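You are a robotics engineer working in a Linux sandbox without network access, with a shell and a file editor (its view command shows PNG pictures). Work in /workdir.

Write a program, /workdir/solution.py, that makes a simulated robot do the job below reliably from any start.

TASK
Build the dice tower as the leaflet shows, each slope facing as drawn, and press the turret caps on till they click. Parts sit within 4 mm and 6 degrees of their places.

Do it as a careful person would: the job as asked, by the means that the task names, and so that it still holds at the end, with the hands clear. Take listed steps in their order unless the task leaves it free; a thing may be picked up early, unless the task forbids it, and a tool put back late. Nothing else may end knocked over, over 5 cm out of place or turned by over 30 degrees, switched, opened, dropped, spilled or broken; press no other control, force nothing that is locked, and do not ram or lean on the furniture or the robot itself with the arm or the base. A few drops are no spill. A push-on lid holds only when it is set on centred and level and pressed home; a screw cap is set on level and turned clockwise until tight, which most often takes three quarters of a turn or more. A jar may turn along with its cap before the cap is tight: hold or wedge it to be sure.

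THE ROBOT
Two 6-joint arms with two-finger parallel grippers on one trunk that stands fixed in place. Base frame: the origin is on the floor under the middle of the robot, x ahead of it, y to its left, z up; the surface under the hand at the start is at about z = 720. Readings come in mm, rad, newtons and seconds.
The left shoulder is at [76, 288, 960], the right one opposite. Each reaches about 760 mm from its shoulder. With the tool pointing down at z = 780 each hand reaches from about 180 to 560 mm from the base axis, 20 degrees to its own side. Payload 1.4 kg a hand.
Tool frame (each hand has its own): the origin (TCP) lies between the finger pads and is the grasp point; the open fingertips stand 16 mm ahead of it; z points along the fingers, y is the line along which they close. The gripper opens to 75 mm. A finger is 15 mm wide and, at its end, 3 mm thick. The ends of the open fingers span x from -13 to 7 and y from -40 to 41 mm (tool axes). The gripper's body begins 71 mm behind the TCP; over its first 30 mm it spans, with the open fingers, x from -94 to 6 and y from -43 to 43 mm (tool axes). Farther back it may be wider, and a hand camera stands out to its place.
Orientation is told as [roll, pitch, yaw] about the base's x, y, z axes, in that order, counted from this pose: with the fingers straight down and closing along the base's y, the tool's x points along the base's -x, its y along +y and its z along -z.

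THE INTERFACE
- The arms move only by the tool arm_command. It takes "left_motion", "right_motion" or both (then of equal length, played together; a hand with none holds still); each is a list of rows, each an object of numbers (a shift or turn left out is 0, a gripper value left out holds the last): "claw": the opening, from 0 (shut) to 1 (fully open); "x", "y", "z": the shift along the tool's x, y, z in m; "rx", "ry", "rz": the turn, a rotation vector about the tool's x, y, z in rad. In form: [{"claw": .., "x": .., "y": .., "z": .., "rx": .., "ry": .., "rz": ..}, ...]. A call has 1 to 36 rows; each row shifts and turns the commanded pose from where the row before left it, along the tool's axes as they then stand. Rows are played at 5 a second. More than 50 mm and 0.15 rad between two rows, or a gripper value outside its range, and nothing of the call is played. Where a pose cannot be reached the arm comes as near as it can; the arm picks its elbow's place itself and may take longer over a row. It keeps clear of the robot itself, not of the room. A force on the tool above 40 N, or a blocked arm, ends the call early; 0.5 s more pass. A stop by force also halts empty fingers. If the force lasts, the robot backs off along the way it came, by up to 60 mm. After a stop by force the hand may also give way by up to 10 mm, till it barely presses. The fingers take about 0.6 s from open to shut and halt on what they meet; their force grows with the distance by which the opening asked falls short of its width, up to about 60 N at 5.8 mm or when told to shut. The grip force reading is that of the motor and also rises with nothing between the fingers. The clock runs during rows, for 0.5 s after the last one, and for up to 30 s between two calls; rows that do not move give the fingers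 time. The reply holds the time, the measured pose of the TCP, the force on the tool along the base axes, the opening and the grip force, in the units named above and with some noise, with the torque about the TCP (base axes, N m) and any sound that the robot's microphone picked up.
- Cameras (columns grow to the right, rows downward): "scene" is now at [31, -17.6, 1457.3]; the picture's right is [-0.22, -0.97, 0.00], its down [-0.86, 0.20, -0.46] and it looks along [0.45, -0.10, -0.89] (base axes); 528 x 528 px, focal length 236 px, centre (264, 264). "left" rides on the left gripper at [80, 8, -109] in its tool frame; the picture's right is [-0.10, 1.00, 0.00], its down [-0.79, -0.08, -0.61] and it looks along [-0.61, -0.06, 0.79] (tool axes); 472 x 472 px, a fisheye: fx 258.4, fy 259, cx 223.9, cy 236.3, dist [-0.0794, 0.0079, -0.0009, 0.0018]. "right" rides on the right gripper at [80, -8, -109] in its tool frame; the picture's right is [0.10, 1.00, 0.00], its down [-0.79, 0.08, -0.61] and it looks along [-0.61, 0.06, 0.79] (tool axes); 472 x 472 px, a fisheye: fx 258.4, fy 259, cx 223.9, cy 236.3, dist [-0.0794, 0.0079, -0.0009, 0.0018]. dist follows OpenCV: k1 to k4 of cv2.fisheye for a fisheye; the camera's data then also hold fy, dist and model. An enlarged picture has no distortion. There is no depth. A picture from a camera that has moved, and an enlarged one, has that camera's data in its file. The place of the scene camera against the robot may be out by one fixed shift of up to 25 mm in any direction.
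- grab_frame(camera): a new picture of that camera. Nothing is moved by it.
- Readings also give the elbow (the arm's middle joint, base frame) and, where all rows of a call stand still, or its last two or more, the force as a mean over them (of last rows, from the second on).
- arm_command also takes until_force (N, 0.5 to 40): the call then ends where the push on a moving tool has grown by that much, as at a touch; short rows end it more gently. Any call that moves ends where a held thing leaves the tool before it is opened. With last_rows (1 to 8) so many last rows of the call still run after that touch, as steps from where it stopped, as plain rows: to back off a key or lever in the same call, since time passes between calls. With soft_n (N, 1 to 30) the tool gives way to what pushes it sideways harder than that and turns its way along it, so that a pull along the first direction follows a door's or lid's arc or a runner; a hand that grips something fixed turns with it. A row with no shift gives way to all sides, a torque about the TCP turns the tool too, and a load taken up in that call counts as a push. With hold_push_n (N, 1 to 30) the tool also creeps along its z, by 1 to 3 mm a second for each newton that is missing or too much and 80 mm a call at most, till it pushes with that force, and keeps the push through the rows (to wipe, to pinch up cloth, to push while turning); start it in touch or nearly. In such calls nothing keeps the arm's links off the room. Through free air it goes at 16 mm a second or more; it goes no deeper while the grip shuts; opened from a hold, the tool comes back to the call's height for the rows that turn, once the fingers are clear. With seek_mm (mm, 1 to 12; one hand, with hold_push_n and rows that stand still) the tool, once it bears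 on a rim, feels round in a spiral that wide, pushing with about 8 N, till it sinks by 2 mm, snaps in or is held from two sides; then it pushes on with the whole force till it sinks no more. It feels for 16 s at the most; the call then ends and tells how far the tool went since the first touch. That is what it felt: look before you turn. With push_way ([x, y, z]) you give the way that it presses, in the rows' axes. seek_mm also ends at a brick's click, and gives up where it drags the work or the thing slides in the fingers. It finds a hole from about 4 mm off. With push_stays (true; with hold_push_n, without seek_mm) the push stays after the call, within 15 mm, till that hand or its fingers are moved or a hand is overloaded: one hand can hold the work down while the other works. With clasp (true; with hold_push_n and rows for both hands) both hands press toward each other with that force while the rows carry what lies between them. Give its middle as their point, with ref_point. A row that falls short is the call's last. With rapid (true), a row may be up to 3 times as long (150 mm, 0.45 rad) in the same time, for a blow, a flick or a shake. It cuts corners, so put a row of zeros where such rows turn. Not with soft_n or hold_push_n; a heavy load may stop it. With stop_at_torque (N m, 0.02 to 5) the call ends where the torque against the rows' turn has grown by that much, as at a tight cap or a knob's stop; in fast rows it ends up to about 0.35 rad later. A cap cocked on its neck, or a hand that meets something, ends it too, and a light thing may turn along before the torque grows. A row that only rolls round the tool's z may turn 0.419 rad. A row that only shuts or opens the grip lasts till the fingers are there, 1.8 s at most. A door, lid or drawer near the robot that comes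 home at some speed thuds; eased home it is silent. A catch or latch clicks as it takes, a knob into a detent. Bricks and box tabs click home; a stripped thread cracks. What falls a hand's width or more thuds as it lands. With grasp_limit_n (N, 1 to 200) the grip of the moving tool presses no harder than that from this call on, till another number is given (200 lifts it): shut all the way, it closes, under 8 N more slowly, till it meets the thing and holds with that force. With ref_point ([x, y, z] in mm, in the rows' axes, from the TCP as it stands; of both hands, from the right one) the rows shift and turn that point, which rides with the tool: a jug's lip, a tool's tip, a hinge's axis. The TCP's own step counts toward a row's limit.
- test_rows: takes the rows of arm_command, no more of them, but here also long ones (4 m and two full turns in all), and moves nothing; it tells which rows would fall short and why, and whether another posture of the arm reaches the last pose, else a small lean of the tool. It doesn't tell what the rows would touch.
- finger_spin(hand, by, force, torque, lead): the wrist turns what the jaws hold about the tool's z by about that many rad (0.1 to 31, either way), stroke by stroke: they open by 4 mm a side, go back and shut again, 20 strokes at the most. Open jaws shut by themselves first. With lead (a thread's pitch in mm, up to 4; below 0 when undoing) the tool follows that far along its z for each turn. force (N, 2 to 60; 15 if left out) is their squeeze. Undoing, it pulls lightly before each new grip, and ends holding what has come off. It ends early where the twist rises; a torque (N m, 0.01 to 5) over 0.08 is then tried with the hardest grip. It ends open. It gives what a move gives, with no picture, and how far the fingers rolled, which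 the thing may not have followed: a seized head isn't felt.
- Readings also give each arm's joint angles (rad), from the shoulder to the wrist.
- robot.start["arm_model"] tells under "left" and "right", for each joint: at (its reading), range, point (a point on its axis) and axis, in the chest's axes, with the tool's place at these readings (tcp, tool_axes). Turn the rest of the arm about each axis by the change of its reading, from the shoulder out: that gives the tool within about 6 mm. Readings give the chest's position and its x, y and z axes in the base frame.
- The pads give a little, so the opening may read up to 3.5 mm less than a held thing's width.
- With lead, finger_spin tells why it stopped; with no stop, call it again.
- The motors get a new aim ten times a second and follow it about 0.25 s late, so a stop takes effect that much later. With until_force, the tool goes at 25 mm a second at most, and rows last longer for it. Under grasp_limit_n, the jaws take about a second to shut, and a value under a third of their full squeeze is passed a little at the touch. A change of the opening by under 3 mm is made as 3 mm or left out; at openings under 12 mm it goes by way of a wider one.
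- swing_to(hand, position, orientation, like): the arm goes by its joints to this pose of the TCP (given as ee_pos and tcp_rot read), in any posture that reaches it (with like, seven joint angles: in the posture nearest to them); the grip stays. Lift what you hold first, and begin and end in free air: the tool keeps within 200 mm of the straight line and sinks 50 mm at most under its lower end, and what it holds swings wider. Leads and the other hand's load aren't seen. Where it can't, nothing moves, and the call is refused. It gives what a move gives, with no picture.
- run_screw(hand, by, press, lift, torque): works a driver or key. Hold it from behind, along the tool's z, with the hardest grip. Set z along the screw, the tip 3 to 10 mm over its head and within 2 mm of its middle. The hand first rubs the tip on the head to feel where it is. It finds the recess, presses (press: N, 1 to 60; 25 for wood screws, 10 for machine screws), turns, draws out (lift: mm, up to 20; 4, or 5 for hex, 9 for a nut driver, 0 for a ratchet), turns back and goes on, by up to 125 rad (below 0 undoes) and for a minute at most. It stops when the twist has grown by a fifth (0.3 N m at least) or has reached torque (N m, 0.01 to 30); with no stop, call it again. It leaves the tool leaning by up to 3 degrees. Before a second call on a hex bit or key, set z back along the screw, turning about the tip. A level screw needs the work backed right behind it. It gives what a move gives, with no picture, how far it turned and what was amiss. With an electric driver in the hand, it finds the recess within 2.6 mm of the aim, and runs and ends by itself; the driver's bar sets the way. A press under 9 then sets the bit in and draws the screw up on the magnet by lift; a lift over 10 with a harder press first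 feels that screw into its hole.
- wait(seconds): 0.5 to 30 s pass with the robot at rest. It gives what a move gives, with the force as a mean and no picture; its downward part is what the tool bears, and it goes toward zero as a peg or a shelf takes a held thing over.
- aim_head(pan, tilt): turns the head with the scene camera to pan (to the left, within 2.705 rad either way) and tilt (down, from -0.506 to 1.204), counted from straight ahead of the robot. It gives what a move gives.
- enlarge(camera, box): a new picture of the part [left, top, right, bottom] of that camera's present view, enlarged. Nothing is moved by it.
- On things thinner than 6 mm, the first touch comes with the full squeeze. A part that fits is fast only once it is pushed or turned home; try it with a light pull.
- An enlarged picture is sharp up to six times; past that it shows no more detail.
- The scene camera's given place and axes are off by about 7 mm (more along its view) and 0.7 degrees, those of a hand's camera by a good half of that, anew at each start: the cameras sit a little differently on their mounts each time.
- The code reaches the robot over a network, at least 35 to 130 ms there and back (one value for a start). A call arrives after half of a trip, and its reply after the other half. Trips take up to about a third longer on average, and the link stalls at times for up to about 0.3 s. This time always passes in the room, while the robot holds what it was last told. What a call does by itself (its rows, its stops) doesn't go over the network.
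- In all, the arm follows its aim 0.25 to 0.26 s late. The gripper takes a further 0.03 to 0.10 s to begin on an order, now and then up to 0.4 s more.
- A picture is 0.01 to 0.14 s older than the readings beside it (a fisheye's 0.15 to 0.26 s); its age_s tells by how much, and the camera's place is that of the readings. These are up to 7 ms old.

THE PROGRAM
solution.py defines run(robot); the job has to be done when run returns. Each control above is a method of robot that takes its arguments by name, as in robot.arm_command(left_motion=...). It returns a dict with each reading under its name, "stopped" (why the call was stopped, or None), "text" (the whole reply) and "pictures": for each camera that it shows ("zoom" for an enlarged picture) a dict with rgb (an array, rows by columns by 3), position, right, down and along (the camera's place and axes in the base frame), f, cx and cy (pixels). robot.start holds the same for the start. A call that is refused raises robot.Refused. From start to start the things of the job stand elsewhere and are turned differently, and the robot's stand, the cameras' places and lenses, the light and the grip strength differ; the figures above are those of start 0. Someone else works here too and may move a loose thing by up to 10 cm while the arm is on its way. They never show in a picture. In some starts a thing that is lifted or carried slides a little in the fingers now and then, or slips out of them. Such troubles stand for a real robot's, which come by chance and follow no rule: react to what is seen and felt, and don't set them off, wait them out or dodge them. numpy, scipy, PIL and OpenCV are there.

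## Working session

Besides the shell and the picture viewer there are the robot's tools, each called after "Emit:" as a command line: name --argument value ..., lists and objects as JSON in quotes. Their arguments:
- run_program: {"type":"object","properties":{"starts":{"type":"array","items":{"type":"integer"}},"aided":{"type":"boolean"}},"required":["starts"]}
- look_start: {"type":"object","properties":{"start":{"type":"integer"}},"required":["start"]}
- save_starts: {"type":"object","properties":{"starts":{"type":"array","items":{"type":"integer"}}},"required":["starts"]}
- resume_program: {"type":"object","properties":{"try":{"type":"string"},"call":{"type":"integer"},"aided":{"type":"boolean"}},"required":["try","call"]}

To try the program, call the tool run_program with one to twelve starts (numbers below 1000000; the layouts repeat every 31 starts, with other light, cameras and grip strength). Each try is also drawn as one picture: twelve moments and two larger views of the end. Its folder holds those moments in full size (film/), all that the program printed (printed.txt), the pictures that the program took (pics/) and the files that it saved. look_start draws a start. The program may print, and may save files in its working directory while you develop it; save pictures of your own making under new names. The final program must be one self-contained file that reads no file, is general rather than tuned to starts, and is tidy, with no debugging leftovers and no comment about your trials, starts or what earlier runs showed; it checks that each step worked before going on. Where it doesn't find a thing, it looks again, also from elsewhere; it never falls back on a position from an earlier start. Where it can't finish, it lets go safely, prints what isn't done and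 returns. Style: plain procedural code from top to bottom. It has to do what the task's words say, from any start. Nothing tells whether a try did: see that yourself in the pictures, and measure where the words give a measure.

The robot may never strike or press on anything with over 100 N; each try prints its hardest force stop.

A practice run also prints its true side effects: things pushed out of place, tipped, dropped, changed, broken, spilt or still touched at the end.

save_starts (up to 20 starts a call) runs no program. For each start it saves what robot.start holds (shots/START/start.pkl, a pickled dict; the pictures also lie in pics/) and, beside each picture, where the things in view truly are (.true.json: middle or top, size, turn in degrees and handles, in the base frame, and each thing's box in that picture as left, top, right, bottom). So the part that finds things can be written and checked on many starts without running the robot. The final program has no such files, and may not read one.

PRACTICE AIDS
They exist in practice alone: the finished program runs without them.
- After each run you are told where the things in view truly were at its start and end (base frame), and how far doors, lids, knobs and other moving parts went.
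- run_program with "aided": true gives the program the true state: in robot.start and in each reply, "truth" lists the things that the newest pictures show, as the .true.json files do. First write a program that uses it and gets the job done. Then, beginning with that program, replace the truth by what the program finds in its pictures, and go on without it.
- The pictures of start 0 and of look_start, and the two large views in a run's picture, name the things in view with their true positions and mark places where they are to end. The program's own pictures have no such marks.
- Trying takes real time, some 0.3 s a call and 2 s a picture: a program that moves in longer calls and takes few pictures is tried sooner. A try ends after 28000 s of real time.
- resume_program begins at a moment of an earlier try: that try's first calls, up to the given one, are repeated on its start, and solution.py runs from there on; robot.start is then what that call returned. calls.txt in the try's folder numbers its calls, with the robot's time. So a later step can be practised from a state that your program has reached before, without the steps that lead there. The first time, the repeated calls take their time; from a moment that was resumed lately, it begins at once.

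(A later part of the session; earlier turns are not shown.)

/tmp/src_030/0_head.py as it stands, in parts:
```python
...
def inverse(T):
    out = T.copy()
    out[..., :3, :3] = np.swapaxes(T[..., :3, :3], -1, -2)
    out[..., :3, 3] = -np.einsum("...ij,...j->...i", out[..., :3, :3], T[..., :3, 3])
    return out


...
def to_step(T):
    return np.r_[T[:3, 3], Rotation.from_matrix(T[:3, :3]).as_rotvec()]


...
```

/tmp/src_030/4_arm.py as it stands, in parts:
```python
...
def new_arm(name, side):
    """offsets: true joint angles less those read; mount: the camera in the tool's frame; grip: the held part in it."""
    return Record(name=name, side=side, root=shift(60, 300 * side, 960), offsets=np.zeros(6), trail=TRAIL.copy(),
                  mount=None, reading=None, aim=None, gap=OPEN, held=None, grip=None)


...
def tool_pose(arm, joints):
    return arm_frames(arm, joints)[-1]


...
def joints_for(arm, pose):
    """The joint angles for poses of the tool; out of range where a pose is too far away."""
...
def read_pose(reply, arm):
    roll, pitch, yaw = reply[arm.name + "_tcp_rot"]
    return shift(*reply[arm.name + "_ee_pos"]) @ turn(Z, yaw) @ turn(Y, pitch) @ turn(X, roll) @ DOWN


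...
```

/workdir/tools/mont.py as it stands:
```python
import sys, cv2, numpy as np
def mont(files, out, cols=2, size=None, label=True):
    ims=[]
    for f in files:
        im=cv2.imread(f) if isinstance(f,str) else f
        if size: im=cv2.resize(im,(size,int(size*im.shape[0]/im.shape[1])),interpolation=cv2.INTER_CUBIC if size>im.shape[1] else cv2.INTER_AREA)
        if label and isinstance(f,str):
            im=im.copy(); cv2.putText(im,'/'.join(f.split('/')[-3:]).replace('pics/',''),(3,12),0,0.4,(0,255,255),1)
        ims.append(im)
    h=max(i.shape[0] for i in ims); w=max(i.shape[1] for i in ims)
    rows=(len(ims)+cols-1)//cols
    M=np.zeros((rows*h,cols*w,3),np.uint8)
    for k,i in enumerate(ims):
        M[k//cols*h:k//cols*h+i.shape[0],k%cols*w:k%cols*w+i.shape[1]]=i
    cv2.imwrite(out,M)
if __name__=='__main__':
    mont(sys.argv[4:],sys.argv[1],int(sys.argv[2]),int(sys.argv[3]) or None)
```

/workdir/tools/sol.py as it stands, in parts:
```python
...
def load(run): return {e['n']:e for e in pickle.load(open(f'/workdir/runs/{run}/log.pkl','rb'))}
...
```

```bash
cd /workdir && cat src/7_plan.py
```

```text
# ---------------------------------------------------------------- planning grasps

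PAD = 8.0
ACROSS = {X: turn(Z, np.pi / 2), Y: np.eye(4), Z: turn(X, np.pi / 2)}


def hold(point, width, cost, across=ACROSS[Y], pad=PAD, tilts=range(0, 360, 10)):
    """A point of a part that may lie between the pads, pad ahead of the TCP, with the tool tilted by these degrees."""
    poses = shift(*point) @ across @ turn(Y, np.radians(tilts))[:, None] @ spins(2) @ shift(0, 0, -pad)
    return [Record(pose=pose, width=width, cost=cost) for pose in poses.reshape(-1, 4, 4)]


def cap_hold(askew):
    """Holds on a cap with the closing line turned by an angle from right across it toward its axis."""
    profile = np.array([(0, s * radius, z) for s in SIGNS for radius, z in CAP_PROFILE])
    along = profile @ turn(X, askew)[:3, 1]
    return hold(profile[[along.argmin(), along.argmax()]].mean(0), np.ptp(along), 7, turn(X, askew), 10.5)


SLOPE_HOLDS = ([hold((x, 0, 26), 58, abs(x) / 60) for x in (-20, -10, 0, 10, 20)]
               + [hold((0, y, 28), 66, 3, ACROSS[X]) for y in (-23.5, 23.5)]
               + [hold((0, y, 22), 44, 3, ACROSS[Z]) for y in (-21, 21)])
PANEL_HOLDS = ([hold((x, 0, z), 4, abs(x) / 50 + (z - 118) / 20) for x in (-20, 0, 20) for z in (118, 123, 127)]
               + [hold((x, 0, z), 4, 4) for x in (-29, 29) for z in (13, 120)])
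HOLDS = dict(
    base=[hold((x, y, 20), 10, abs(x - 75) / 40) for x in (80, 110, 150) for y in (-57, 57)],
    ramp=SLOPE_HOLDS, chute=SLOPE_HOLDS, wall=PANEL_HOLDS, window=PANEL_HOLDS, gate=PANEL_HOLDS,
    post=([hold((0, 0, z), 18, (z - 120) / 40) for z in (120, 130, 138)]
          + [hold((2, 0, z), 18, 3 + abs(125 - z) / 30, pad=11) for z in (20, 60, 95, 125, 141)]),
    crown=[hold((0, 52, z), 12, (z - 19) / 6) for z in (20, 22)],
    cap=([hold((0, 0, z), 22, (z - 8.5) / 6, pad=10.5, tilts=range(37, 330, 5)) for z in (8.5, 10.5)]
         + [hold((0, 0, 15.2), 30.5, 5, ACROSS[Z], 10.5, range(0, 30, 5))]
         + [cap_hold(askew) for askew in (0.25, 0.49, 0.9, 1.2)]),
    fence=([hold((x, 0, 24), 6, abs(x) / 50) for x in (-20, 0, 20)] + [hold((x, 0, 17), 6, 3) for x in (-44, 44)]
           + [hold((x, y, 17), 34, 3, ACROSS[Z], 16, range(45, 360, 90)) for x in (-30, 30) for y in (-2, 2)]))
# How a part may be set down on its way, to be taken anew.
STAGES = dict(base=[UPRIGHT], ramp=[UPRIGHT, *SIDEWAYS], chute=[UPRIGHT, *SIDEWAYS], post=[PRONE], crown=[UPRIGHT],
              cap=KINDS["cap"].rests, **dict.fromkeys(PLATES, [UPRIGHT, OVER, PRONE, inverse(PRONE)]))


def grasps_of(kind):
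    """The grasps in which the hand keeps clear of the part: the tool's pose in the part's frame, a width and a cost."""
    grasps = []
    for grasp in sum(HOLDS[kind], []):
        balls = hand_balls(grasp.width + 2)
        room = box_distances(moved(grasp.pose, balls[:, :3]), np.eye(4), KINDS[kind].model.boxes) - balls[:, 3]
        if kind == "cap" or room.min() > 0.5:
            grasps.append(grasp)
    return grasps


def place_at(pose, rise, aside=(0, 0), lean=1.25, cost=0.0, step=None):
    """Where a part may lie. It comes down from rise above it, which it may reach from aside; lean limits the tool;
    keeper is the arm that has to stay with the part there, lest it topple."""
    return Record(pose=pose, rise=rise, aside=aside, lean=lean, cost=cost, step=step, keeper=None)


def seat_place(step, base_pose):
    rise = max(step.entries[0] + 25, KINDS[step.kind].rise)
    return place_at(base_pose @ step.seat, rise, base_pose[:2, :2] @ step.aside, step.lean, step=step)


def openings(width):
    """A narrow and a wide opening of the fingers for a thing of this width."""
    return min(max(width + 8, 13), OPEN), min(width + 20, OPEN)


def drawn(tool, distance):
    """A pose of the tool drawn up as steeply as it can go without moving along its closing line."""
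    return shift(*distance * unit(UP - tool[:3, 1] * tool[2, 1])) @ tool


def tool_poses(kind, place, grasps):
    """The tool's poses at a place, for each turn of the part that looks the same and each grasp."""
    return (place.pose @ spins(KINDS[kind].folds))[:, None] @ np.array([grasp.pose for grasp in grasps])


def grasp_costs(arm, kind, place, grasps):
    """How awkward each of those poses is for the arm; infinite where it cannot take them."""
    tools = tool_poses(kind, place, grasps)
    lean, askew = np.arccos(-tools[..., 2, 2].clip(-1, 1)), np.abs(tools[..., 2, 1])
    lowest = (tools[..., 2, :] @ HAND_OUTLINE.T).min(-1) - askew * [grasp.width / 2 + 7 for grasp in grasps]
    fit_for = (lean < place.lean) & (askew < (0.85 if kind != "cap" else 0.2)) & (lowest > ground(moved(tools, (0, 0, PAD))))
    if place.keeper:
        top = moved(place.pose, KINDS[kind].model.corners)[:, 2].max()
        fit_for &= (arm is place.keeper) & (tools[..., :3, 1] @ place.pose[:3, 1] > 0) & (tools[..., 2, 3] > top - 25)
    costs, extra = np.full(lean.shape, np.inf), 0
    for above in (shift(), shift(*place.aside, place.rise)):
        joints = joints_for(arm, above @ tools[fit_for])
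        spare, (elbow, sideways) = leeway(arm, joints), joints[:, [2, 4]].T
        strained = 3 * np.exp(-spare / 0.09) + 3 * np.exp(-(elbow / 0.7) ** 3) + 0.15 * sideways ** 2
        extra = extra + np.where(spare > 0.03, strained, np.inf)
    costs[fit_for] = extra + (1.5 * (lean / place.lean) ** 2 + 6 * askew + [grasp.cost for grasp in grasps])[fit_for]
    return costs


def room_at(arm, kind, held_at, tool, rise, gap, things):
    """The least room that the open hand has in a grasp and on the way up from it. It may brush a board's edge."""
    heights = np.r_[0, 7, np.arange(15, rise, 15), rise]
    joints = joints_for(arm, np.array([drawn(tool, height) for height in heights]))
    itself = [new_thing(kind, tool @ inverse(held_at))] if kind != "cap" else []
    fingers, heel = moved(tool, hand_balls(gap)[:2 * len(FINGER_POINTS), :3]), moved(tool, HEEL)
    if leeway(arm, joints).min() < 0 or (fingers[:, 2] < ground(fingers, 4) - 3).any():
        return -1.0
    if (heel[:, 2] < ground(heel, -8)).any() or clearance(arm, joints[:6], gap, itself).min() < 0.8:
        return -1.0
    room = clearance(arm, joints, gap, things, floor=False).min()
    return min(room, 1.25) if (fingers[:, 2] < ground(fingers, -2)).any() else room


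def odd_grasp(kind):
    """One of the usual grasps, a little turned, shifted and shallower."""
    dice, pad = world.dice, shift(0, 0, 10)
    grasp = world.grasps[kind][dice.integers(len(world.grasps[kind]))]
    change = turn(Y, dice.uniform(-0.09, 0.09)) @ shift(dice.uniform(-3, 3), 0, dice.uniform(-3.5, 0))
    return Record(pose=grasp.pose @ pad @ change @ inverse(pad), width=grasp.width, cost=grasp.cost)


def rim_grasp(kind):
    """A grasp anywhere on the rim of a plate. It may come at a slant to the faces, which then turn flat to the pads."""
    dice, shape = world.dice, KINDS[kind].model
    side = shift(*shape.middle) @ turn(Y, dice.integers(4) * np.pi / 2) @ turn(Z, dice.integers(2) * np.pi)
    half, thick, back = moved(inverse(side), shape.corners).max(0)
    depth, slant, tilt = dice.uniform((7, -0.7, -0.9), (22, 0.7, 0.9))
    rim, skew = side @ shift(dice.uniform(-1, 1) * (half - 8), 0, -back), (depth + 3) * np.tan(slant)
    pose = rim @ turn(X, slant) @ shift(0, skew / 2, depth) @ turn(Y, tilt) @ shift(0, 0, -16)
    cost = 40 / depth + 10 * abs(slant) if inside(shape.solids, moved(rim, [(-5, 0, 5), (5, 0, 5)])).all() else np.inf
    return Record(pose=pose, width=2 * thick / np.cos(slant) + abs(skew), cost=cost)


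def within_reach(part, chance_grasp, most):
    """Of many grasps picked by chance, some that an arm can take where the part lies."""
    grasps = [chance_grasp(part.kind) for _ in range(12000)]
    costs = [grasp_costs(arm, part.kind, place_at(part.pose, part.rise), grasps) for arm in world.arms]
    return [grasp for grasp, cost in zip(grasps, np.min(costs, (0, 1))) if np.isfinite(cost)][:most]


def holder_of(part):
    return next((arm for arm in world.arms if arm.held is part), None)


def plan_hop(part, goals, stages, grasps):
    """The first hop of the easiest way to bring a part to one of the goals, perhaps by way of other places.

    Gives the arm, the grasp's width, the place to go to, and the tool's poses at both ends of each hop; or None.
    """
    holder = holder_of(part)
    grasps = grasps + ([Record(pose=inverse(holder.grip), width=holder.gap, cost=0.0)] if holder else [])
    places = [place_at(part.pose, part.rise), *goals, *stages]
    things = [thing for thing in world.things if thing is not part]
    costs = np.array([[grasp_costs(arm, part.kind, place, grasps) for arm in world.arms] for place in places], np.float32)
    checked = np.zeros(costs.shape, bool)
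    for a, tool in part.failures:
        alike = np.einsum("...ij,ij", tool_poses(part.kind, places[0], grasps)[..., :3, :3], tool[:3, :3]) > 2.85
        costs[0, a] += 1 + 2.5 * alike
    costs += world.dice.uniform(0, min(len(part.failures), 3) * 0.6, len(grasps))
    if holder:
        costs[0], checked[0] = np.inf, True
        costs[0, world.arms.index(holder), 0, -1] = 0
    easiest, tolls = costs.min(2), np.array([place.cost for place in places])
    for _ in range(1500):
        onward = [np.where([place in goals for place in places], tolls, np.inf)]
        carried = []
        for _ in range(4):
            carried.append((easiest + onward[-1][:, None, None]).min(0))
            onward.append((easiest + carried[-1]).min((1, 2)) + tolls + 6)
        hops = int(np.argmin([costs_left[0] for costs_left in onward]))
        if not np.isfinite(onward[hops][0]):
            break
        visits, here = [], 0
        for left in range(hops - 1, -1, -1):
            a, g = np.unravel_index((easiest[here] + carried[left]).argmin(), easiest[here].shape)
            there = (easiest[:, a, g] + onward[left]).argmin()
            visits += [(p, a, costs[p, a, :, g].argmin(), g) for p in (here, there)]
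            here = there
        tools = [tool_poses(part.kind, places[p], [grasps[g]])[s, 0] for p, _, s, g in visits]
        doubtful = [(visit, tool) for visit, tool in zip(visits, tools) if not checked[visit]]
        if not doubtful:
            return Record(arm=world.arms[visits[0][1]], width=grasps[visits[0][3]].width, place=places[visits[1][0]], tools=tools)
        for (p, a, s, g), tool in doubtful:
            room = room_at(world.arms[a], part.kind, grasps[g].pose, tool, places[p].rise, grasps[g].width + 5, things)
            costs[p, a, s, g] += np.inf if room < 1.2 else 2.5 / (room - 0.7) + max(10 - room, 0) / 10 - 0.8
            checked[p, a, s, g], easiest[p, a, g] = True, costs[p, a, :, g].min()
    return None


def footprint(kind, poses):
    shape = KINDS[kind].model
    return moved(poses, np.vstack([shape.edges[::len(shape.edges) // 60 + 1], shape.spots[:40]])) * (1, 1, 0)


def set_on_table(kind, poses):
    """Those of the poses at which a part rests level on the table or on a board, raised to that height."""
    rim = footprint(kind, poses)
    levels = np.array([ground(rim + (x, y, 0)) for x, y in product((-9, 9), (-9, 9))])
    poses = poses.copy()
    poses[:, 2, 3] += levels.max((0, 2))
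    return poses[(np.ptp(levels, axis=(0, 2)) == 0) & (depth_inside(world.table, rim).min(1) > 25)]


def free_places(part, count, rest=UPRIGHT):
    """Places where a part can rest, away from all else and from the building site."""
    dice, tries = world.dice, 1500
    poses = turn(Z, dice.uniform(-np.pi, np.pi, tries)) @ resting(part.kind, rest)
    poses[:, :2, 3] += dice.uniform((220, -450), (600, 520), (tries, 2))
    poses = set_on_table(part.kind, poses)
    rim = footprint(part.kind, poses) + (TABLE + 14) * UP
    room = distances(rim, [thing for thing in world.things if thing is not part], 100).min(1)
    if part.kind != "base":
        room = np.minimum(room, distances(rim, [new_thing("base", world.site)], 160).min(1) - 50)
    return [place_at(poses[k], KINDS[part.kind].rise, cost=40 / room[k]) for k in np.flatnonzero(room > 16)[:count]]


def stages_for(part):
    """Places to set a part down on its way. A slope or post that stands upright is kept so."""
    keep_upright = part.racked or part.kind in ("ramp", "chute", "post") and part.pose[2, 2] > 0.9 and not holder_of(part)
    places = [place for rest in STAGES[part.kind] if rest is UPRIGHT or not keep_upright for place in free_places(part, 50, rest)]
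    if part.kind in PANELS:
        for place in places:
            place.keeper = world.arms[int(place.pose[1, 3] < world.dice.uniform(-150, 350))]
    return places


def plan_for(part, goals):
    """The next hop for a part. A fallen plate may just be picked up somehow, with no place to go to as yet."""
    usual = world.grasps[part.kind]
    fallen = part.kind in PLATES and not holder_of(part) and part.pose[2, 2] < 0.95
    grasps = within_reach(part, rim_grasp, 1200) if fallen else []
    plan = grasps and plan_hop(part, [place_at(part.pose, part.rise)], [], grasps)
    if plan:
        plan.place = None
    return (plan or plan_hop(part, goals, stages_for(part), usual)
            or plan_hop(part, goals, stages_for(part), usual + within_reach(part, odd_grasp, 500)))
```

```bash
cd /workdir && cat tools/sol.py && cat tools/tail.py && ls runs 2>/dev/null | tail -15; ls | head -50
```

```text
import os; os.environ['OPENBLAS_NUM_THREADS']='1'
import glob,pickle,time,sys,json
for _f in sorted(glob.glob('/workdir/src/[0-9]*.py')): exec(compile(open(_f).read(),_f,'exec'))
from mont import mont
np.set_printoptions(linewidth=200,suppress=True,precision=2)
def load(run): return {e['n']:e for e in pickle.load(open(f'/workdir/runs/{run}/log.pkl','rb'))}
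def pic(e): return list(e['r']['pictures'].values())[0]
def draw(v,bodies,screens=(),scale=1,crop=None,im=None):
    if im is None: im=cv2.resize(np.ascontiguousarray(v.rgb[:,:,::-1]),None,fx=scale,fy=scale,interpolation=cv2.INTER_CUBIC)
    U=[]
    for b in bodies:
        i=seen_edges(v,b,[*bodies,*screens])
        if not len(i): continue
        u,n,_,_=trace(v,b,i); d,s=nearest_edge(v,u,n,2); U.append(u)
        for p,dd,ss in zip((u+.5)*scale-.5,d,s):
            cv2.circle(im,(int(round(p[0]*8)),int(round(p[1]*8))),5,(0,255,0) if abs(dd)<0.9 and ss>0.03 else (255,0,255),-1,cv2.LINE_AA,3)
    if crop and U:
        U=np.vstack(U)*scale; lo=np.maximum(U.min(0)-crop,0).astype(int); hi=(U.max(0)+crop).astype(int); im=im[lo[1]:hi[1],lo[0]:hi[0]]
    return im
NAMES={'dice tower base':'base','dice ramp':'ramp','dice chute':'chute','corner post':'post','wall panel':'wall','window panel':'window','gate panel':'gate','tower crown':'crown','end fence':'fence','turret cap':'cap'}
def true_pose(t):
    k=NAMES[t['name']]; return k,shift(*t['centre'])@turn(Z,np.radians(t['yaw']))@shift(*-KINDS[k].model.middle)
def mosaic(L):
    T=[pic(e) for e in L.values() if e['tag']=='tile']; lo=np.min([(-t['cx'],-t['cy']) for t in T],0); hi=np.max([(528-t['cx'],528-t['cy']) for t in T],0)
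    im=np.zeros((int(hi[1]-lo[1])+1,int(hi[0]-lo[0])+1,3),np.uint8)
    for t in T:
        M=np.array([[1,0,-t['cx']-lo[0]],[0,1,-t['cy']-lo[1]]]); cv2.warpAffine(t['rgb'],M,im.shape[1::-1],im,cv2.INTER_CUBIC,cv2.BORDER_TRANSPARENT)
    return {**T[0],'rgb':im,'cx':-lo[0],'cy':-lo[1]}
def load_world(st):
    d=pickle.load(open(f'/workdir/shots/world{st}.pkl','rb')); world.__dict__.update(d); world.things=[new_thing(t.kind,t.pose) for t in d['things']]+[new_thing(k,shift(0,0,720)) for k in ('mast','trunk')]
    world.arms=[new_arm('left',1),new_arm('right',-1)]; world.dice=np.random.default_rng(0); world.mirages=[]; world.clicks=0
    for a in world.arms: a.reading=np.array([0.9*a.side,0.3,1.4,1.3,0,0]); a.mount=shift(80,8*a.side,-109)
    if not hasattr(world,'grasps'): world.grasps={k:grasps_of(k) for k in HOLDS}
def unflat(x, seen):
    if x[0] == 'R':
        if x[2] not in seen: seen[x[2]] = Record(); seen[x[2]].__dict__.update({k: unflat(v, seen) for k, v in x[1].items()})
        return seen[x[2]]
    if x[0] in 'LT': return (list if x[0] == 'L' else tuple)(unflat(v, seen) for v in x[1])
    return x[1]
def states(run):
    out=[]
    with open(f'/workdir/runs/{run}/states.pkl','rb') as f:
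        while True:
            try: out.append(pickle.load(f))
            except EOFError: return out
class Replay:
    def __init__(s,run,n): s.run=run; s.n=n
    def enlarge(s,**k):
        s.n+=1; return {'pictures':{'zoom':saved_pic(s.run,s.n)}}
def saved_pic(run,n):
    calls=[int(l.split()[0]) for l in open(f'/workdir/runs/{run}/calls.txt') if 'enlarge' in l]
    files=sorted(glob.glob(f'/workdir/runs/{run}/pics/*_zoom.png'),key=lambda f:int(os.path.basename(f).split('_')[0]))
    p=files[calls.index(n)-len(calls)][:-4]; c=json.load(open(p+'.json')); c['rgb']=cv2.imread(p+'.png')[:,:,::-1].copy(); return c
def restore(run,s):
    w,args=unflat(s[4],{}); world.__dict__.update(w.__dict__); world.robot=Replay(run,s[0]); world.lenses=pickle.load(open(f'/workdir/runs/{run}/lenses.pkl','rb'))
    if not hasattr(world,'grasps'): world.grasps={k:grasps_of(k) for k in HOLDS}
    return args
def state_at(run,n,name): return [s for s in states(run) if s[0]==n and s[2]==name][-1]
import builtins
LAST=Record(fit=None)
_fit0=fit
def fit(views,bodies,screens=(),*a,**k):
    _fit0(views,bodies,screens,*a,**k); LAST.fit=(views,bodies,screens); LAST.all=getattr(LAST,'all',[])[-30:]+[LAST.fit]
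def overlays(f=None,scale=1.5):
    views,bodies,screens=f or LAST.fit; return [draw(v,bodies,screens,scale) for v in views]
import pickle, time, traceback, os
OPT = dict(m.split('=') for m in MODE if '=' in m)
D = Record(n=0, t=0.0, depth=0, trace=open('trace.txt', 'w', buffering=1), states={}, last=None, t0=time.time(), readings=[])
def say(*a): D.trace.write('%4d %6.1f %s%s\n' % (D.n, D.t, ' ' * D.depth, ' '.join(str(x) for x in a)))
def fmt(v, k=1): return '[' + ' '.join('%.*f' % (k, x) for x in np.ravel(v)) + ']'
class Logged:
    def __init__(self, robot): self.robot = robot; self.start = robot.start; self.Refused = robot.Refused
    def __getattr__(self, name):
        def call(**kw):
            r = getattr(self.robot, name)(**kw); D.n += 1
            if 'time' in r:
                D.t = r['time']; D.last = r
                D.readings.append((D.n, name, {k: v for k, v in r.items() if k not in ('pictures', 'text', 'truth')}, [a.aim for a in getattr(world, 'arms', [])]))
                odd = {k: v for k, v in r.items() if not k.startswith(('left', 'right', 'chest', 'head', 'time', 'text', 'pictures', 'truth', 'stops')) and v is not None}
                odd.update({i: l for i, l in enumerate(r['text'].split('\n')) if not l.startswith(('left_', 'right_', 'chest', 'head', 'time')) and 'joints allow' not in l and 'so far' not in l and l.strip() and l not in getattr(D, 'told', ())})
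                D.told = getattr(D, 'told', set()) | {l for l in odd.values() if isinstance(l, str) and not any(w in l for w in ('click', 'thud', 'sound', 'stop'))}
                if odd: say('!!', str(odd)[:200])
            if r.get('truth'): D.truth = r['truth']; D.readings.append((D.n, 'truth', D.truth, None))
            return r
        return call
def state(*extra):
    return pickle.dumps((D.n, {k: v for k, v in world.__dict__.items() if k not in ('robot', 'lenses', 'grasps')}, extra))
def flat(x):
    if isinstance(x, Record): return ('R', {k: flat(v) for k, v in x.__dict__.items()}, id(x))
    if isinstance(x, (list, tuple)): return ('L' if isinstance(x, list) else 'T', [flat(v) for v in x])
    return ('V', x)
def unflat(x, seen):
    if x[0] == 'R':
        if x[2] not in seen: seen[x[2]] = Record(); seen[x[2]].__dict__.update({k: unflat(v, seen) for k, v in x[1].items()})
        return seen[x[2]]
    if x[0] in 'LT': return (list if x[0] == 'L' else tuple)(unflat(v, seen) for v in x[1])
    return x[1]
def snap(name, args):
    w = Record(**{k: v for k, v in world.__dict__.items() if k not in ('robot', 'lenses', 'grasps')})
    with open('states.pkl', 'ab') as f: pickle.dump((D.n, D.t, name, getattr(D, 'step', -1), flat([w, list(args)])), f)
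def brief(x):
    if isinstance(x, Record):
        if hasattr(x, 'side'): return x.name
        if hasattr(x, 'failures'): return '%s@%s' % (x.kind, fmt([*x.pose[:3, 3], np.degrees(heading(x.pose)), np.degrees(np.arccos(min(x.pose[2, 2], 1)))], 0))
        if hasattr(x, 'entries'): return 'step%d' % [i for i, s in enumerate(STEPS) if s.kind == x.kind and np.allclose(s.seat, x.seat)][0]
        if hasattr(x, 'aside'): return 'place%s' % fmt([*x.pose[:3, 3], np.degrees(heading(x.pose))], 0)
        if hasattr(x, 'width'): return 'grasp%s' % fmt([*moved(x.pose, (0, 0, PAD)), x.width], 0)
        return ''
    if isinstance(x, np.ndarray) and x.shape == (4, 4): return 'T%s' % fmt([*x[:3, 3], np.degrees(np.arccos(np.clip(-x[2, 2], -1, 1)))], 0)
    if isinstance(x, (float, np.floating)): return '%.2f' % x
    if isinstance(x, (bool, np.bool_, int, str)): return str(x)
    if isinstance(x, tuple): return ' '.join(brief(v) for v in x)
    return ''
def hook(name, before=True, after=None, keep=False):
    inner = globals()[name]
    def outer(*a, **k):
        if name == 'do_step': D.step = STEPS.index(open_steps()[0])
        if keep: snap(name, a)
        if before: say(name, brief(a), D.step if name == 'do_step' else '')
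        D.depth += 1; t0 = time.process_time(); n0 = D.n; p0 = [x.pose.copy() for x in a if hasattr(x, 'failures')]
        try: r = inner(*a, **k)
        except (Trouble, Replan, ValueError) as e:
            if not hasattr(e, 'told'): e.told = True; say('RAISE', name, repr(e), traceback.format_exc() if isinstance(e, ValueError) else '')
            raise
        finally: D.depth -= 1
        told = after and after(r, a, Record(cpu=time.process_time() - t0, calls=D.n - n0, p0=p0))
        if told not in (None, ''): say('=', name, told)
        return r
    globals()[name] = outer
def change(a, b): s = to_step(inverse(a) @ b); return fmt(b[:3, 3] - a[:3, 3]) + fmt(np.degrees(a[:3, :3] @ s[3:]))
for name in ('take', 'set_down', 'build_in', 'survey', 'back_off', 'hunt', 'look_closely', 'put_back', 'find_tower', 'let_go', 'post_watch', 'hover_at', 'first_survey'): hook(name, keep=name in ('survey', 'post_watch', 'hunt', 'look_closely', 'drag', 'check_seat'))
hook('do_step', keep=True)
hook('check_seat', True, lambda r, a, i: '%s %s' % (r, D.fit), True)
hook('plan_hop', False, lambda r, a, i: 'None ' + brief(a[0]) if r is None else brief((r.arm, Record(pose=inverse(a[0].pose) @ r.tools[0], width=r.width), r.tools[0], r.place, r.tools[1], len(r.tools) // 2)) + ' q' + fmt(joints_for(r.arm, r.tools[0]), 2) + fmt(joints_for(r.arm, r.tools[1]), 2) + ' cpu %.1f' % i.cpu, True)
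hook('line_up', False, lambda r, a, i: '%.2f in %d' % (r, i.calls))
hook('lower_to', True, lambda r, a, i: '%s h %.1f' % (r, height_over(a[1], a[0].held)))
hook('push_on', False, lambda r, a, i: fmt(a[1]) + ' z %.1f F' % hand_pose(a[0])[2, 3] + fmt(D.last[a[0].name + '_contact_force']) + (' h %.1f' % height_over(open_steps()[0], a[0].held) if a[0].held else ''))
hook('enter', False, lambda r, a, i: '%s h %.1f' % (r, height_over(a[1], a[0].held)))
_jiggle = jiggle
def jiggle(arm, step, down, aside, *more):
    c = KINDS[step.kind].model.corners; h = height_over(step, arm.held); _jiggle(arm, step, down, aside, *more)
    say('= jiggle', down, aside, 'h %.1f -> %.1f top %.1f' % (h, height_over(step, arm.held), height_over(step, arm.held, c[c[:, 2] == 0])), 'off', fmt((inverse(entry_pose(step, arm.held, 0)) @ arm.held.pose)[:2, 3]))
hook('set_fingers', False, lambda r, a, i: '%.1f -> %.1f' % (a[1], a[0].gap))
hook('route', False, lambda r, a, i: '%s %d cpu %.1f' % (a[0].name, len(r), i.cpu))
hook('sight_base', False, lambda r, a, i: bool(r))
hook('calibrate_arms', False, lambda r, a, i: ' '.join(fmt(x.offsets * 1e3, 0) for x in world.arms))
hook('search_table', False, lambda r, a, i: ' '.join(brief(t) for t in loose_parts()) + ' cpu %.1f' % i.cpu)
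_identify, _fit, _follow = identify, fit, follow
def identify(*a, **k):
    r = _identify(*a, **k); D.q = getattr(D, 'q', [])[-1:] + [r[1]]; return r
def fit(views, bodies, *a, **k):
    _fit(views, bodies, *a, **k); D.fit = ' '.join('%.0f/%d' % (b.agree * 100, b.count) for b in bodies)
def follow(arm, path, *a, **k):
    r = _follow(arm, path, *a, **k)
    if OPT.get('moves'): say('.', arm.name, len(path), 'miss', fmt(hand_pose(arm)[:3, 3] - tool_pose(arm, np.array(path[-1]))[:3, 3]), fmt((joints_now(arm) - path[-1]) * 1e3, 0))
    return r
NAMES = {'dice tower base':'base','dice ramp':'ramp','dice chute':'chute','corner post':'post','wall panel':'wall','window panel':'window','gate panel':'gate','tower crown':'crown','end fence':'fence','turret cap':'cap'}
def vs_truth(part):
    c = [np.array(t['centre']) for t in getattr(D, 'truth', []) if NAMES.get(t.get('name')) == part.kind and 'centre' in t]
    return ' vs truth ' + fmt(min((middle_of(part) - x for x in c), key=length)) if c else ''
hook('look_at_part', False, lambda r, a, i: '%s q %.2f %s tilt %.1f' % (r, D.q[-1], change(i.p0[0], a[1].pose), np.degrees(np.arccos(min(a[1].pose[2, 2], 1)))) + vs_truth(a[1]), True)
hook('find_in_fingers', False, lambda r, a, i: '%s q %.2f grip %s' % (r, D.q[-1], fmt(to_step(a[0].grip) * (1, 1, 1, 57.3, 57.3, 57.3))) + vs_truth(a[0].held), True)
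hook('allow_for_sliding', False, lambda r, a, i: 'SLID ' + change(i.p0[0], a[1].pose) if length(i.p0[0][:3, 3] - a[1].pose[:3, 3]) > 1 else '')
hook('look_at_work', False, lambda r, a, i: '%s d %s in base %s cpu %.1f' % (D.fit, change(i.p0[0], a[1].pose), fmt(to_step(inverse(the_base().pose) @ a[1].pose) * (1, 1, 1, 57.3, 57.3, 57.3)), i.cpu) + vs_truth(a[1]), True)
_run, _open_steps, _persist, _set_up, _get_bearings = run, open_steps, persist, set_up, get_bearings
D.order = eval('list(%s)' % OPT.get('steps', 'range(17)'))
def open_steps():
    left = _open_steps(); return [STEPS[k] for k in D.order if STEPS[k] in left]
def persist():
    try: _persist()
    except Trouble as e:
        if not OPT.get('skip') or open_steps()[0].kind not in ('fence', 'cap', *PANELS): raise
        print('skipping', e); D.order.remove(STEPS.index(open_steps()[0]))
        for arm in world.arms: withdraw(arm)
def resumed(robot):
    folder, n = OPT['resume'].split(':'); folder = '/workdir/runs/' + folder
    world.lenses = pickle.load(open(folder + '/lenses.pkl', 'rb')); world.grasps = {kind: grasps_of(kind) for kind in HOLDS}; world.robot = robot
    with open(folder + '/states.pkl', 'rb') as f:
        while True:
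            s = pickle.load(f)
            if s[0] == int(n) and s[2] == 'do_step': break
    world.__dict__.update(unflat(s[4], {})[0].__dict__); D.n, D.t = s[0], s[1]
    for part in built_in(): part.step = min(STEPS, key=lambda k: (k.kind != part.kind, length(k.seat[:3, 3] - part.seat[:3, 3])))
def set_up(robot):
    (resumed if 'resume' in OPT else _set_up)(robot); pickle.dump(world.lenses, open('lenses.pkl', 'wb'))
def get_bearings():
    if 'resume' not in OPT: _get_bearings()
#EXTRA
def run(robot):
    try: _run(Logged(robot))
    except Exception: print(traceback.format_exc()[-700:]); say(traceback.format_exc())
    finally:
        pickle.dump(D.readings, open('readings.pkl', 'wb')); print('calls', D.n, 'sim', D.t, 'real %.0f cpu %.0f' % (time.time() - D.t0, time.process_time()))
028_start67
029_start67
029_start73
030_start2
030_start45
030_start62
030_start68
030_start69
030_start71
030_start72
030_start74
030_start75
030_start77
030_start79
030_start80
dev
pics
runs
shots
solution.py
src
start0
tools
v
```

```bash
cd /workdir/tools && cat > drift.py <<'E'
from sol import *
run=sys.argv[1]
R=pickle.load(open(f'/workdir/runs/{run}/readings.pkl','rb'))
arms=[new_arm('left',1),new_arm('right',-1)]
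for k,arm in enumerate(arms):
    rows=[];last=None
    for n,name,r,aims in R:
        if name!='arm_command' or aims[k] is None: continue
        if last is not None and np.allclose(last,aims[k]): continue
        last=aims[k]
        A=tool_pose(arm,aims[k]); M=read_pose(r,arm)
        rows.append([n,*(M[:3,3]-A[:3,3]),*to_step(M@inverse(A))[3:]*1e3,*((joints_for(arm,M)-aims[k])*1e3)])
    rows=np.array(rows); print(arm.name,len(rows))
    for i in range(0,len(rows),40): print(np.round(np.median(rows[i:i+40],0),1))
E
python3 drift.py 030_start45; python3 drift.py 030_start74; grep -n "arm_command" ../runs/030_start45/calls.txt | head -2 | cut -c1-400
```

```text
left 92
[95.  -1.   0.9 -1.9  1.4  4.8  1.6  2.   1.   5.5  1.8 -0.   1.1]
[213.   -1.8   1.   -2.4   0.6   8.7  -0.7   1.9   2.7   2.9   2.8   1.6   3.1]
[607.   -1.3   2.5  -1.7  -8.9   2.2  -3.1   7.    8.   -0.4   4.2   2.9   8.9]
right 548
[89.  -0.2 -0.7 -1.5 -3.7  3.5  1.  -0.4  4.4  0.8  0.4  0.  -0.2]
[266.5  -0.1  -0.8  -2.   -5.2   5.    0.4  -0.8   6.   -1.9   3.3   1.5  -1.3]
[315.5   0.1  -0.6  -2.6  -5.    5.2   1.3  -0.6   8.   -4.7   4.1   1.5  -2.9]
[386.    0.5  -1.6  -2.1  -5.4   8.    1.2  -3.5   9.3  -3.8   5.6  -0.2  -5.1]
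[471.    1.1  -2.1  -1.9  -4.8   9.9  -0.9  -5.5  11.3 -10.4   9.3   0.8  -5.6]
[539.5   2.6  -0.9  -2.9  -8.8  10.   -0.7  -5.4  16.2 -14.1   9.8  -0.6  -4.8]
[616.5   1.7  -1.2  -3.3  -8.8  13.5   0.8  -4.5  18.2 -13.6   9.5   0.1  -6.2]
[682.    2.5  -0.3  -4.5  -8.2  11.2  -0.6  -2.3  23.3 -20.4  13.3   3.6  -4. ]
[742.5   2.3  -0.6  -5.7 -10.3  15.5   0.8  -2.5  23.9 -19.1  14.2   1.8  -4.1]
[794.5   3.3  -0.2  -4.9 -10.1  12.4   0.3  -2.2  25.9 -22.5  13.2   2.6  -4.4]
[853.5   3.4  -0.1  -3.   -8.    7.9   0.9  -1.9  22.7 -22.9  13.    2.7  -4.5]
[909.    3.4   0.1  -4.4  -8.4  11.4   2.   -2.4  26.2 -22.5  12.8   0.7  -5.8]
[962.5   3.8   0.1  -2.8  -7.6   5.9   2.7  -2.5  23.5 -23.6  12.3   1.6  -6.9]
[1010.5    4.7    1.9    1.8    4.4    3.1    5.2   -4.1   18.5  -42.7   17.8   -7.4   -7.4]
left 300
[90.5 -0.6  0.8 -2.8  2.6  5.5 -0.4  1.4  7.1 -3.4  3.2  2.9  1.1]
[157.    0.9   1.9  -0.9   2.1   3.6  -2.    4.6   2.6   1.4  -0.7   2.9   5.6]
[589.    0.7   1.7  -1.1  -2.    4.7  -0.4   3.1   8.4  -9.    5.3   0.1   4.4]
[759.5   0.9   1.6  -0.9  -0.8   4.8   0.2   5.4   5.4  -7.    5.    2.6   5. ]
[840.5   2.5   2.5  -2.1   1.    5.7   0.5   8.8   6.5  -6.    2.8   3.1   8. ]
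[910.5   0.9   1.8  -2.7  -5.2   5.    1.9   6.4  10.9  -8.    3.8   2.4   3.9]
[1007.5    3.3    1.5   -1.5   -3.3    0.9    0.3    8.2    5.7   -5.9   -3.8    5.5    7.7]
[1058.     3.7    1.3   -0.9   -3.5    1.     0.2    8.9    1.     0.6   -5.1    6.2    7. ]
right 323
[69.  -1.4 -0.7 -0.5 -3.6  5.1  0.8  0.1  1.5 -0.5  7.1  2.  -0.8]
[277.   -1.2  -1.   -2.1  -5.8   6.7   1.   -0.1   4.1  -0.    3.9   1.   -1.4]
[344.5  -0.5  -0.4  -1.3  -4.2   4.4   2.8   0.4   3.6   0.3   1.1   0.4  -2.5]
[441.5   0.2  -1.3  -2.6  -6.1   7.1   1.6  -3.3   5.5   0.7   1.7  -2.   -4.9]
[518.5  -0.3  -2.1  -3.   -7.3   7.2   1.1  -3.4   4.3   4.4   3.9  -0.6  -5.5]
[592.5  -0.7  -1.   -2.4  -2.7   8.4   0.7  -2.7   3.8   1.6   3.5  -1.8  -3.3]
[668.   -0.   -0.4  -0.1  -1.6   4.2   0.4  -1.2   2.   -6.    6.2  -1.   -1.6]
[1078.5    0.7    0.6    1.4    1.2    2.5    0.2    0.1   -0.3   -7.3    4.9   -0.7    0.3]
[1121.     0.7    0.    -0.     2.1    1.6   -0.9   -0.1    4.4   -6.7    5.5    0.     0.4]
3:3 8.5 s arm_command
4:4 12.3 s arm_command
```

```bash
cd /workdir && cat src/1_parts.py; head -4 runs/030_start45/calls.txt
```

```text
# ---------------------------------------------------------------- models of the parts

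def solid(points, paint=None):
    """A convex piece: its planes, its edges with the normals on both sides, and spots on its faces."""
    points = np.array(points, float)
    hull = ConvexHull(points)
    normals = hull.equations[:, :3]
    lines = [(points[corners[k - 1]], points[corners[k - 2]], normals[i], normals[j])
             for i, (corners, beside) in enumerate(zip(hull.simplices, hull.neighbors))
             for k, j in enumerate(beside) if j > i and normals[i] @ normals[j] < 0.9999]
    planes = hull.equations[np.unique(hull.equations.round(4) + 0.0, axis=0, return_index=True)[1]]
    corners = points[hull.simplices]
    areas = length(np.cross(corners[:, 1] - corners[:, 0], corners[:, 2] - corners[:, 0]))
    dice = np.random.default_rng(0)
    faces = dice.choice(len(areas), min(int(hull.area / 16) + 1, 12000), p=areas / areas.sum())
    spots = np.einsum("ni,nij->nj", dice.dirichlet((1, 1, 1), len(faces)), corners[faces])
    return Record(planes=planes, points=points, lines=lines, spots=spots, normals=normals[faces], paint=paint,
                  volume=hull.volume)


def block(xs, ys, zs, paint=None):
    return solid(list(product(xs, ys, zs)), paint)


def prism(profile, ys, paint):
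    return solid([(x, y, z) for x, z in profile for y in ys], paint)


def rod(x, y, profile, paint=None):
    return solid([(x + r * np.cos(a), y + r * np.sin(a), z)
                  for r, z in profile for a in np.arange(24) * np.pi / 12], paint)


def outline(points, side=1):
    """The rim of a hole or patch in a level face that looks up (side 1) or down (-1)."""
    points = np.array(points, float)
    return Record(planes=None, lines=[(a, b, side * UP, side * UP) for a, b in zip(points, np.roll(points, -1, 0))])


def square(x, y, z, half, side=1):
    return outline([(x + a * half, y + b * half, z) for a, b in ((-1, -1), (1, -1), (1, 1), (-1, 1))], side)


def circle(x, y, z, radius, side=1):
    return outline([(x + radius * np.cos(a), y + radius * np.sin(a), z) for a in np.arange(16) * np.pi / 8], side)


def inside(solids, points):
    hit = np.zeros(len(points), bool)
    for piece in solids:
        hit |= (points @ piece.planes[:, :3].T + piece.planes[:, 3]).max(1) < 0
    return hit


def model(pieces, spacing=2.0):
    """Joins pieces: points along the edges that show, spots on the outer faces, and boxes to keep clear of."""
    solids = [piece for piece in pieces if piece.planes is not None]
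    rows = []
    for piece in pieces:
        for a, b, left, right in piece.lines:
            count = max(1, round(length(b - a) / spacing))
            rows += [np.r_[a + (b - a) * (k + 0.5) / count, unit(b - a), left, right] for k in range(count)]
    edges, along, left, right = np.split(np.array(rows), 4, axis=1)
    bend = (left * right).sum(1)
    filled = sum(inside(solids, edges + 0.1 * (i * left + j * right)) for i, j in ((1, 1), (1, -1), (-1, 1)))
    keep = (bend > 0.9999) | (filled % 2 == 0) | (bend > 0.3) & ~inside(solids, edges + 0.1 * (left + right))
    spots = np.vstack([piece.spots for piece in solids])
    normals = np.vstack([piece.normals for piece in solids])
    paints = np.concatenate([[piece.paint] * len(piece.spots) for piece in solids])
    outer = np.random.default_rng(0).permutation(np.flatnonzero(~inside(solids, spots + 0.1 * normals)))
    corners, volumes = np.vstack([piece.points for piece in solids]), [piece.volume for piece in solids]
    return Record(solids=solids, edges=edges[keep], along=along[keep], left=left[keep], right=right[keep],
                  smooth=((bend > 0.8) & (bend < 0.9999))[keep],
                  spots=spots[outer], normals=normals[outer], paints=paints[outer],
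                  corners=corners, middle=(corners.min(0) + corners.max(0)) / 2,
                  radius=length(np.ptp(corners, axis=0)) / 2, volume=sum(volumes),
                  balance=np.average([piece.points.mean(0) for piece in solids], 0, volumes),
                  boxes=np.array([(piece.points.min(0), piece.points.max(0)) for piece in solids]))


def base_pieces():
    pieces = [block((-62, 62), (-62, 62), (3, 23), "brown"), block((62, 170), (-52, 52), (3, 9), "felt"),
              block((170, 186), (-52, 52), (3, 8), "brown"), block((-50, 174), (-50, 50), (0, 3), "brown")]
    pieces[-1].lines = []
    for s in SIGNS:
        pieces += [block((62, 170.5), (s * 52, s * 62), (3, 30), "brown"),
                   block((170.5, 177.5), (s * 57, s * 62), (3, 30), "brown"),
                   block((177.5, 186), (s * 52, s * 62), (3, 30), "brown"),
                   rod(0, s * 23.5, [(3, 23), (3, 143), (1.5, 145)], "dowel"),
                   square(45, s * 45, 23, 9.3), square(-45, s * 45, 23, 9.3)]
    return pieces


def slope_model(paint, profile):
    pieces = [prism(profile, (-18, 18), "pale")]
    for s in SIGNS:
        pieces += [block((-33, 33), (s * 18, s * 29), (0, 44), paint),
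                   circle(0, s * 23.5, 44, 3.65), circle(0, s * 23.5, 0, 3.65, -1)]
    return model(pieces)


def post_model():
    pieces = [block((-9, 9), (-9, 9), (0, 14), "wood"), block((-4.5, 4.5), (-4.5, 4.5), (14, 150), "wood"),
              rod(0, 0, [(4, 150), (4, 168.5), (2.3, 171)], "wood")]
    for a, b in product(SIGNS, SIGNS):
        pieces.append(solid([(a * x, b * y, z) for z, *sides in ((14, 2.55, 9), (147, 2.55, 9), (150, 3.55, 8.3))
                             for x in sides for y in sides], "wood"))
    return model(pieces)


def plate_model(paint, half, thick, height, cut=(3, 6), notch=(0, 0), printed=()):
    """An upright plate with cut corners, and perhaps a notch in its lower edge or lines printed at some heights."""
    side = [(half - cut[0], 0), (half, cut[1]), (half, height - cut[1]), (half - cut[0], height)]
    ys = (-thick / 2, thick / 2)
    if not notch[0]:
        lines = [np.array([(-16, y, z), (16, y, z), (0, np.sign(y), 0), (0, np.sign(y), 0)]) for y in ys for z in printed]
        return model([prism([(s * x, z) for s in SIGNS for x, z in side], ys, paint), Record(planes=None, lines=lines)])
    legs = [prism([(s * x, z) for x, z in side + [(notch[0], height), (notch[0], 0)]], ys, paint) for s in SIGNS]
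    return model(legs + [block((-notch[0], notch[0]), ys, (notch[1], height), paint)])


def crown_model():
    pieces = [square(a * 45, b * 45, z, 4.8, side) for a, b in product(SIGNS, SIGNS) for z, side in ((10, 1), (0, -1))]
    for s in SIGNS:
        pieces += [block((-58, 58), (s * 30, s * 58), (0, 10), "grey"), block((s * 30, s * 58), (-30, 30), (0, 10), "grey"),
                   block((-16, 16), (s * 46, s * 58), (10, 26), "grey"), block((s * 46, s * 58), (-16, 16), (10, 26), "grey")]
    return model(pieces)


CAP_PROFILE = [(11, 0), (11, 13), (1.4, 30.3), (0.9, 30.6)]


def cap_model():
    return model([rod(0, 0, CAP_PROFILE, "blue"), circle(0, 0, 0, 4.1, -1)], 1.5)


def rack_model(stock):
    pieces = [block((-40, 240), (-120, 120), (0, BOARD), "board"), block((-20, 20), (-102.5, 102.5), (BOARD, 22), "board")]
    for s in SIGNS:
        pieces += [block((150, 210), (y + s * 2.7, y + s * 8.7), (BOARD, 20), "board") for y in SLOTS]
        pieces += [block((65 + s * 3.7, 65 + s * 9.7), (5, 80), (BOARD, 17), "board")]
    return model(pieces + [solid(moved(pose, piece.points), piece.paint)
                           for kind, pose in stock for piece in KINDS[kind].model.solids], 5.0)


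def finger_model(side):
    """In the tool's frame, with the fingers shut. Only the edges of its tapered end are looked for."""
    sections = [(16, -5.3, 0, 2.8), (4, -16.6, 0, 5), (-8, -27.4, 0.7, 7), (-22, -39.8, 1.5, 12.1),
                (-38, -55.3, 2.7, 19.4), (-52, -72, 3.5, 26), (-71, -94, 3.5, 24)]
    rings = [[(x, side * y, z) for x in (back, 5.6) for y in (inner, outer)] for z, back, inner, outer in sections]
    pieces = [solid(a + b) for a, b in zip(rings, rings[1:])]
    for piece in pieces[4:]:
        piece.lines = []
    return model(pieces)


def hand_model():
    return model([block((-94, 6), (-45, 45), (-101, -71)), block((-78, -10), (-34, 34), (-200, -101)),
                  block((-10, 82), (-16, 16), (-150, -125)), block((82, 108), (-24, 24), (-142, -111))], 50)


def kind_of(shape, paint=None, folds=1, rests=(), lookalikes=(), rise=55, berth=0):
    """folds: how many turns about its z look the same; rests: how it may lie other than upright; lookalikes: turns
    about its middle that leave its outline much the same; rise: how far the hand has to go up to be clear of it;
    berth: the further room that an arm has to leave around it."""
    about = shift(*shape.middle)
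    return Record(model=shape, paint=paint, folds=folds, rests=[np.eye(4), *rests], rise=rise, berth=berth,
                  lookalikes=[about @ flip @ inverse(about) for flip in lookalikes])


UPRIGHT, OVER, BACKWARD, FLAT, PRONE = np.eye(4), turn(X, np.pi), turn(Z, np.pi), turn(X, np.pi / 2), turn(Y, np.pi / 2)
SIDEWAYS = [FLAT, inverse(FLAT), PRONE, inverse(PRONE)]
TUMBLED, FLIPS = [OVER, *SIDEWAYS], [BACKWARD, OVER, BACKWARD @ OVER]
KINDS = dict(
    base=kind_of(model(base_pieces(), 3.0), "brown"),
    ramp=kind_of(slope_model("green", [(-33, 0), (-33, 36), (33, 1), (33, 0)]), "green", 1, TUMBLED, FLIPS),
    chute=kind_of(slope_model("orange", [(-33, 43.5), (8, 20), (5.5, 15.7), (-33, 37.8)]), "orange", 1, TUMBLED, FLIPS),
    post=kind_of(post_model(), "wood", 4, [PRONE], [OVER], 85),
    wall=kind_of(plate_model("brick", 40, 4, 133, printed=(6, 17)), "brick", 2, [FLAT]),
    window=kind_of(plate_model("glass", 40, 4, 133), "glass", 2, [FLAT]),
    gate=kind_of(plate_model("red", 40, 4, 133, notch=(24, 36)), "red", 2, [FLAT], [OVER]),
    crown=kind_of(crown_model(), "grey", 4, [OVER]),
    cap=kind_of(cap_model(), "blue", 12, [PRONE, turn(Y, 2.08)]),
    fence=kind_of(plate_model("yellow", 56.5, 6, 34, (2.5, 3)), "yellow", 2, [FLAT]))

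PANELS = ("wall", "window", "gate")
PLATES = (*PANELS, "fence")
SLOTS = (82.5, 27.5, -27.5, -82.5)
STOCK = ([("post", shift(0, y, BOARD)) for y in SLOTS] + [("wall", shift(180, y, BOARD)) for y in SLOTS]
         + [("fence", shift(65, 42.5, BOARD) @ turn(Z, np.pi / 2))])
KINDS.update(rack=kind_of(rack_model([]), "board"), full_rack=kind_of(rack_model(STOCK), "board"),
             leaflet=kind_of(model([block((19 * k, 170), (-215, 215), (33 * k, 33 * k + 33)) for k in range(8)], 50)),
             mast=kind_of(model([block((-60, 70), (-50, 50), (0, 800))], 50), berth=25),
             trunk=kind_of(model([block((-100, 165), (-520, 520), (65, 160))], 100), berth=10),
             clutter=kind_of(model([block((180, 900), (-700, 700), (0, 160))], 200)),
             hand=kind_of(hand_model(), berth=25),
             finger_a=kind_of(finger_model(-1), berth=25), finger_b=kind_of(finger_model(1), berth=25),
             wrist=kind_of(model([block((-126, 11), (-44, 44), (-86, 44))], 50), berth=20),
             limb=kind_of(model([block((-45, 45), (-45, 45), (-30, 280))], 50), berth=25))


def step_of(kind, seat, entries, span, within, guides=(), aside=(0, 0), lean=1.0, weights=(1, 1, 0.25, 25, 25), tip=0.0):
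    """seat: the part's pose on the base; entries: the heights over it at which it meets what guides it; span: half
    the width of that fit; within: how exactly it has to meet; guides: the corners whose posts it fits on or between;
    weights: how much an error counts along the part's axes and about its level ones; tip: the slant at which it
    enters, one end first."""
    return Record(kind=kind, seat=seat, entries=entries, within=within, guides=guides, aside=aside, lean=lean, tip=tip,
                  weights=np.array([*weights, max(span, 4)]))


# The leaflet's steps. The base's x runs from the tower to the tray, and an unturned slope falls along it.
CORNERS = ((45, 45), (-45, 45), (45, -45), (-45, -45))
CROSSWISE = turn(Z, np.pi / 2)
STEPS = [step_of("ramp", shift(0, 0, 23), [122], 24, 0.7),
         step_of("chute", shift(0, 0, 67) @ BACKWARD, [78], 24, 0.7),
         step_of("chute", shift(0, 0, 111), [34], 24, 0.7),
         *[step_of("post", shift(x, y, 8), [15], 12, 0.35, aside=(x / 2, y / 2)) for x, y in CORNERS],
         step_of("wall", shift(0, 45, 23), [156, 135], 40, 0.6, CORNERS[:2]),
         step_of("wall", shift(-45, 0, 23) @ CROSSWISE, [156, 135], 40, 0.6, CORNERS[1::2]),
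         step_of("window", shift(0, -45, 23), [156, 135], 40, 0.6, CORNERS[2:]),
         step_of("gate", shift(45, 0, 23) @ CROSSWISE, [156, 135], 40, 0.6, CORNERS[::2]),
         step_of("crown", shift(0, 0, 158), [21], 55, 0.75, CORNERS),
         *[step_of("cap", shift(x, y, 168), [11], 0, 0.55, [(x, y)], lean=0.42) for x, y in CORNERS],
         step_of("fence", shift(174, 0, 8) @ CROSSWISE, [22], 55, 0.5, weights=(0.3, 1, 0.2, 10, 12), tip=0.025)]
1 2.0 s swing_to
2 2.8 s swing_to
3 8.5 s arm_command
4 12.3 s arm_command
```

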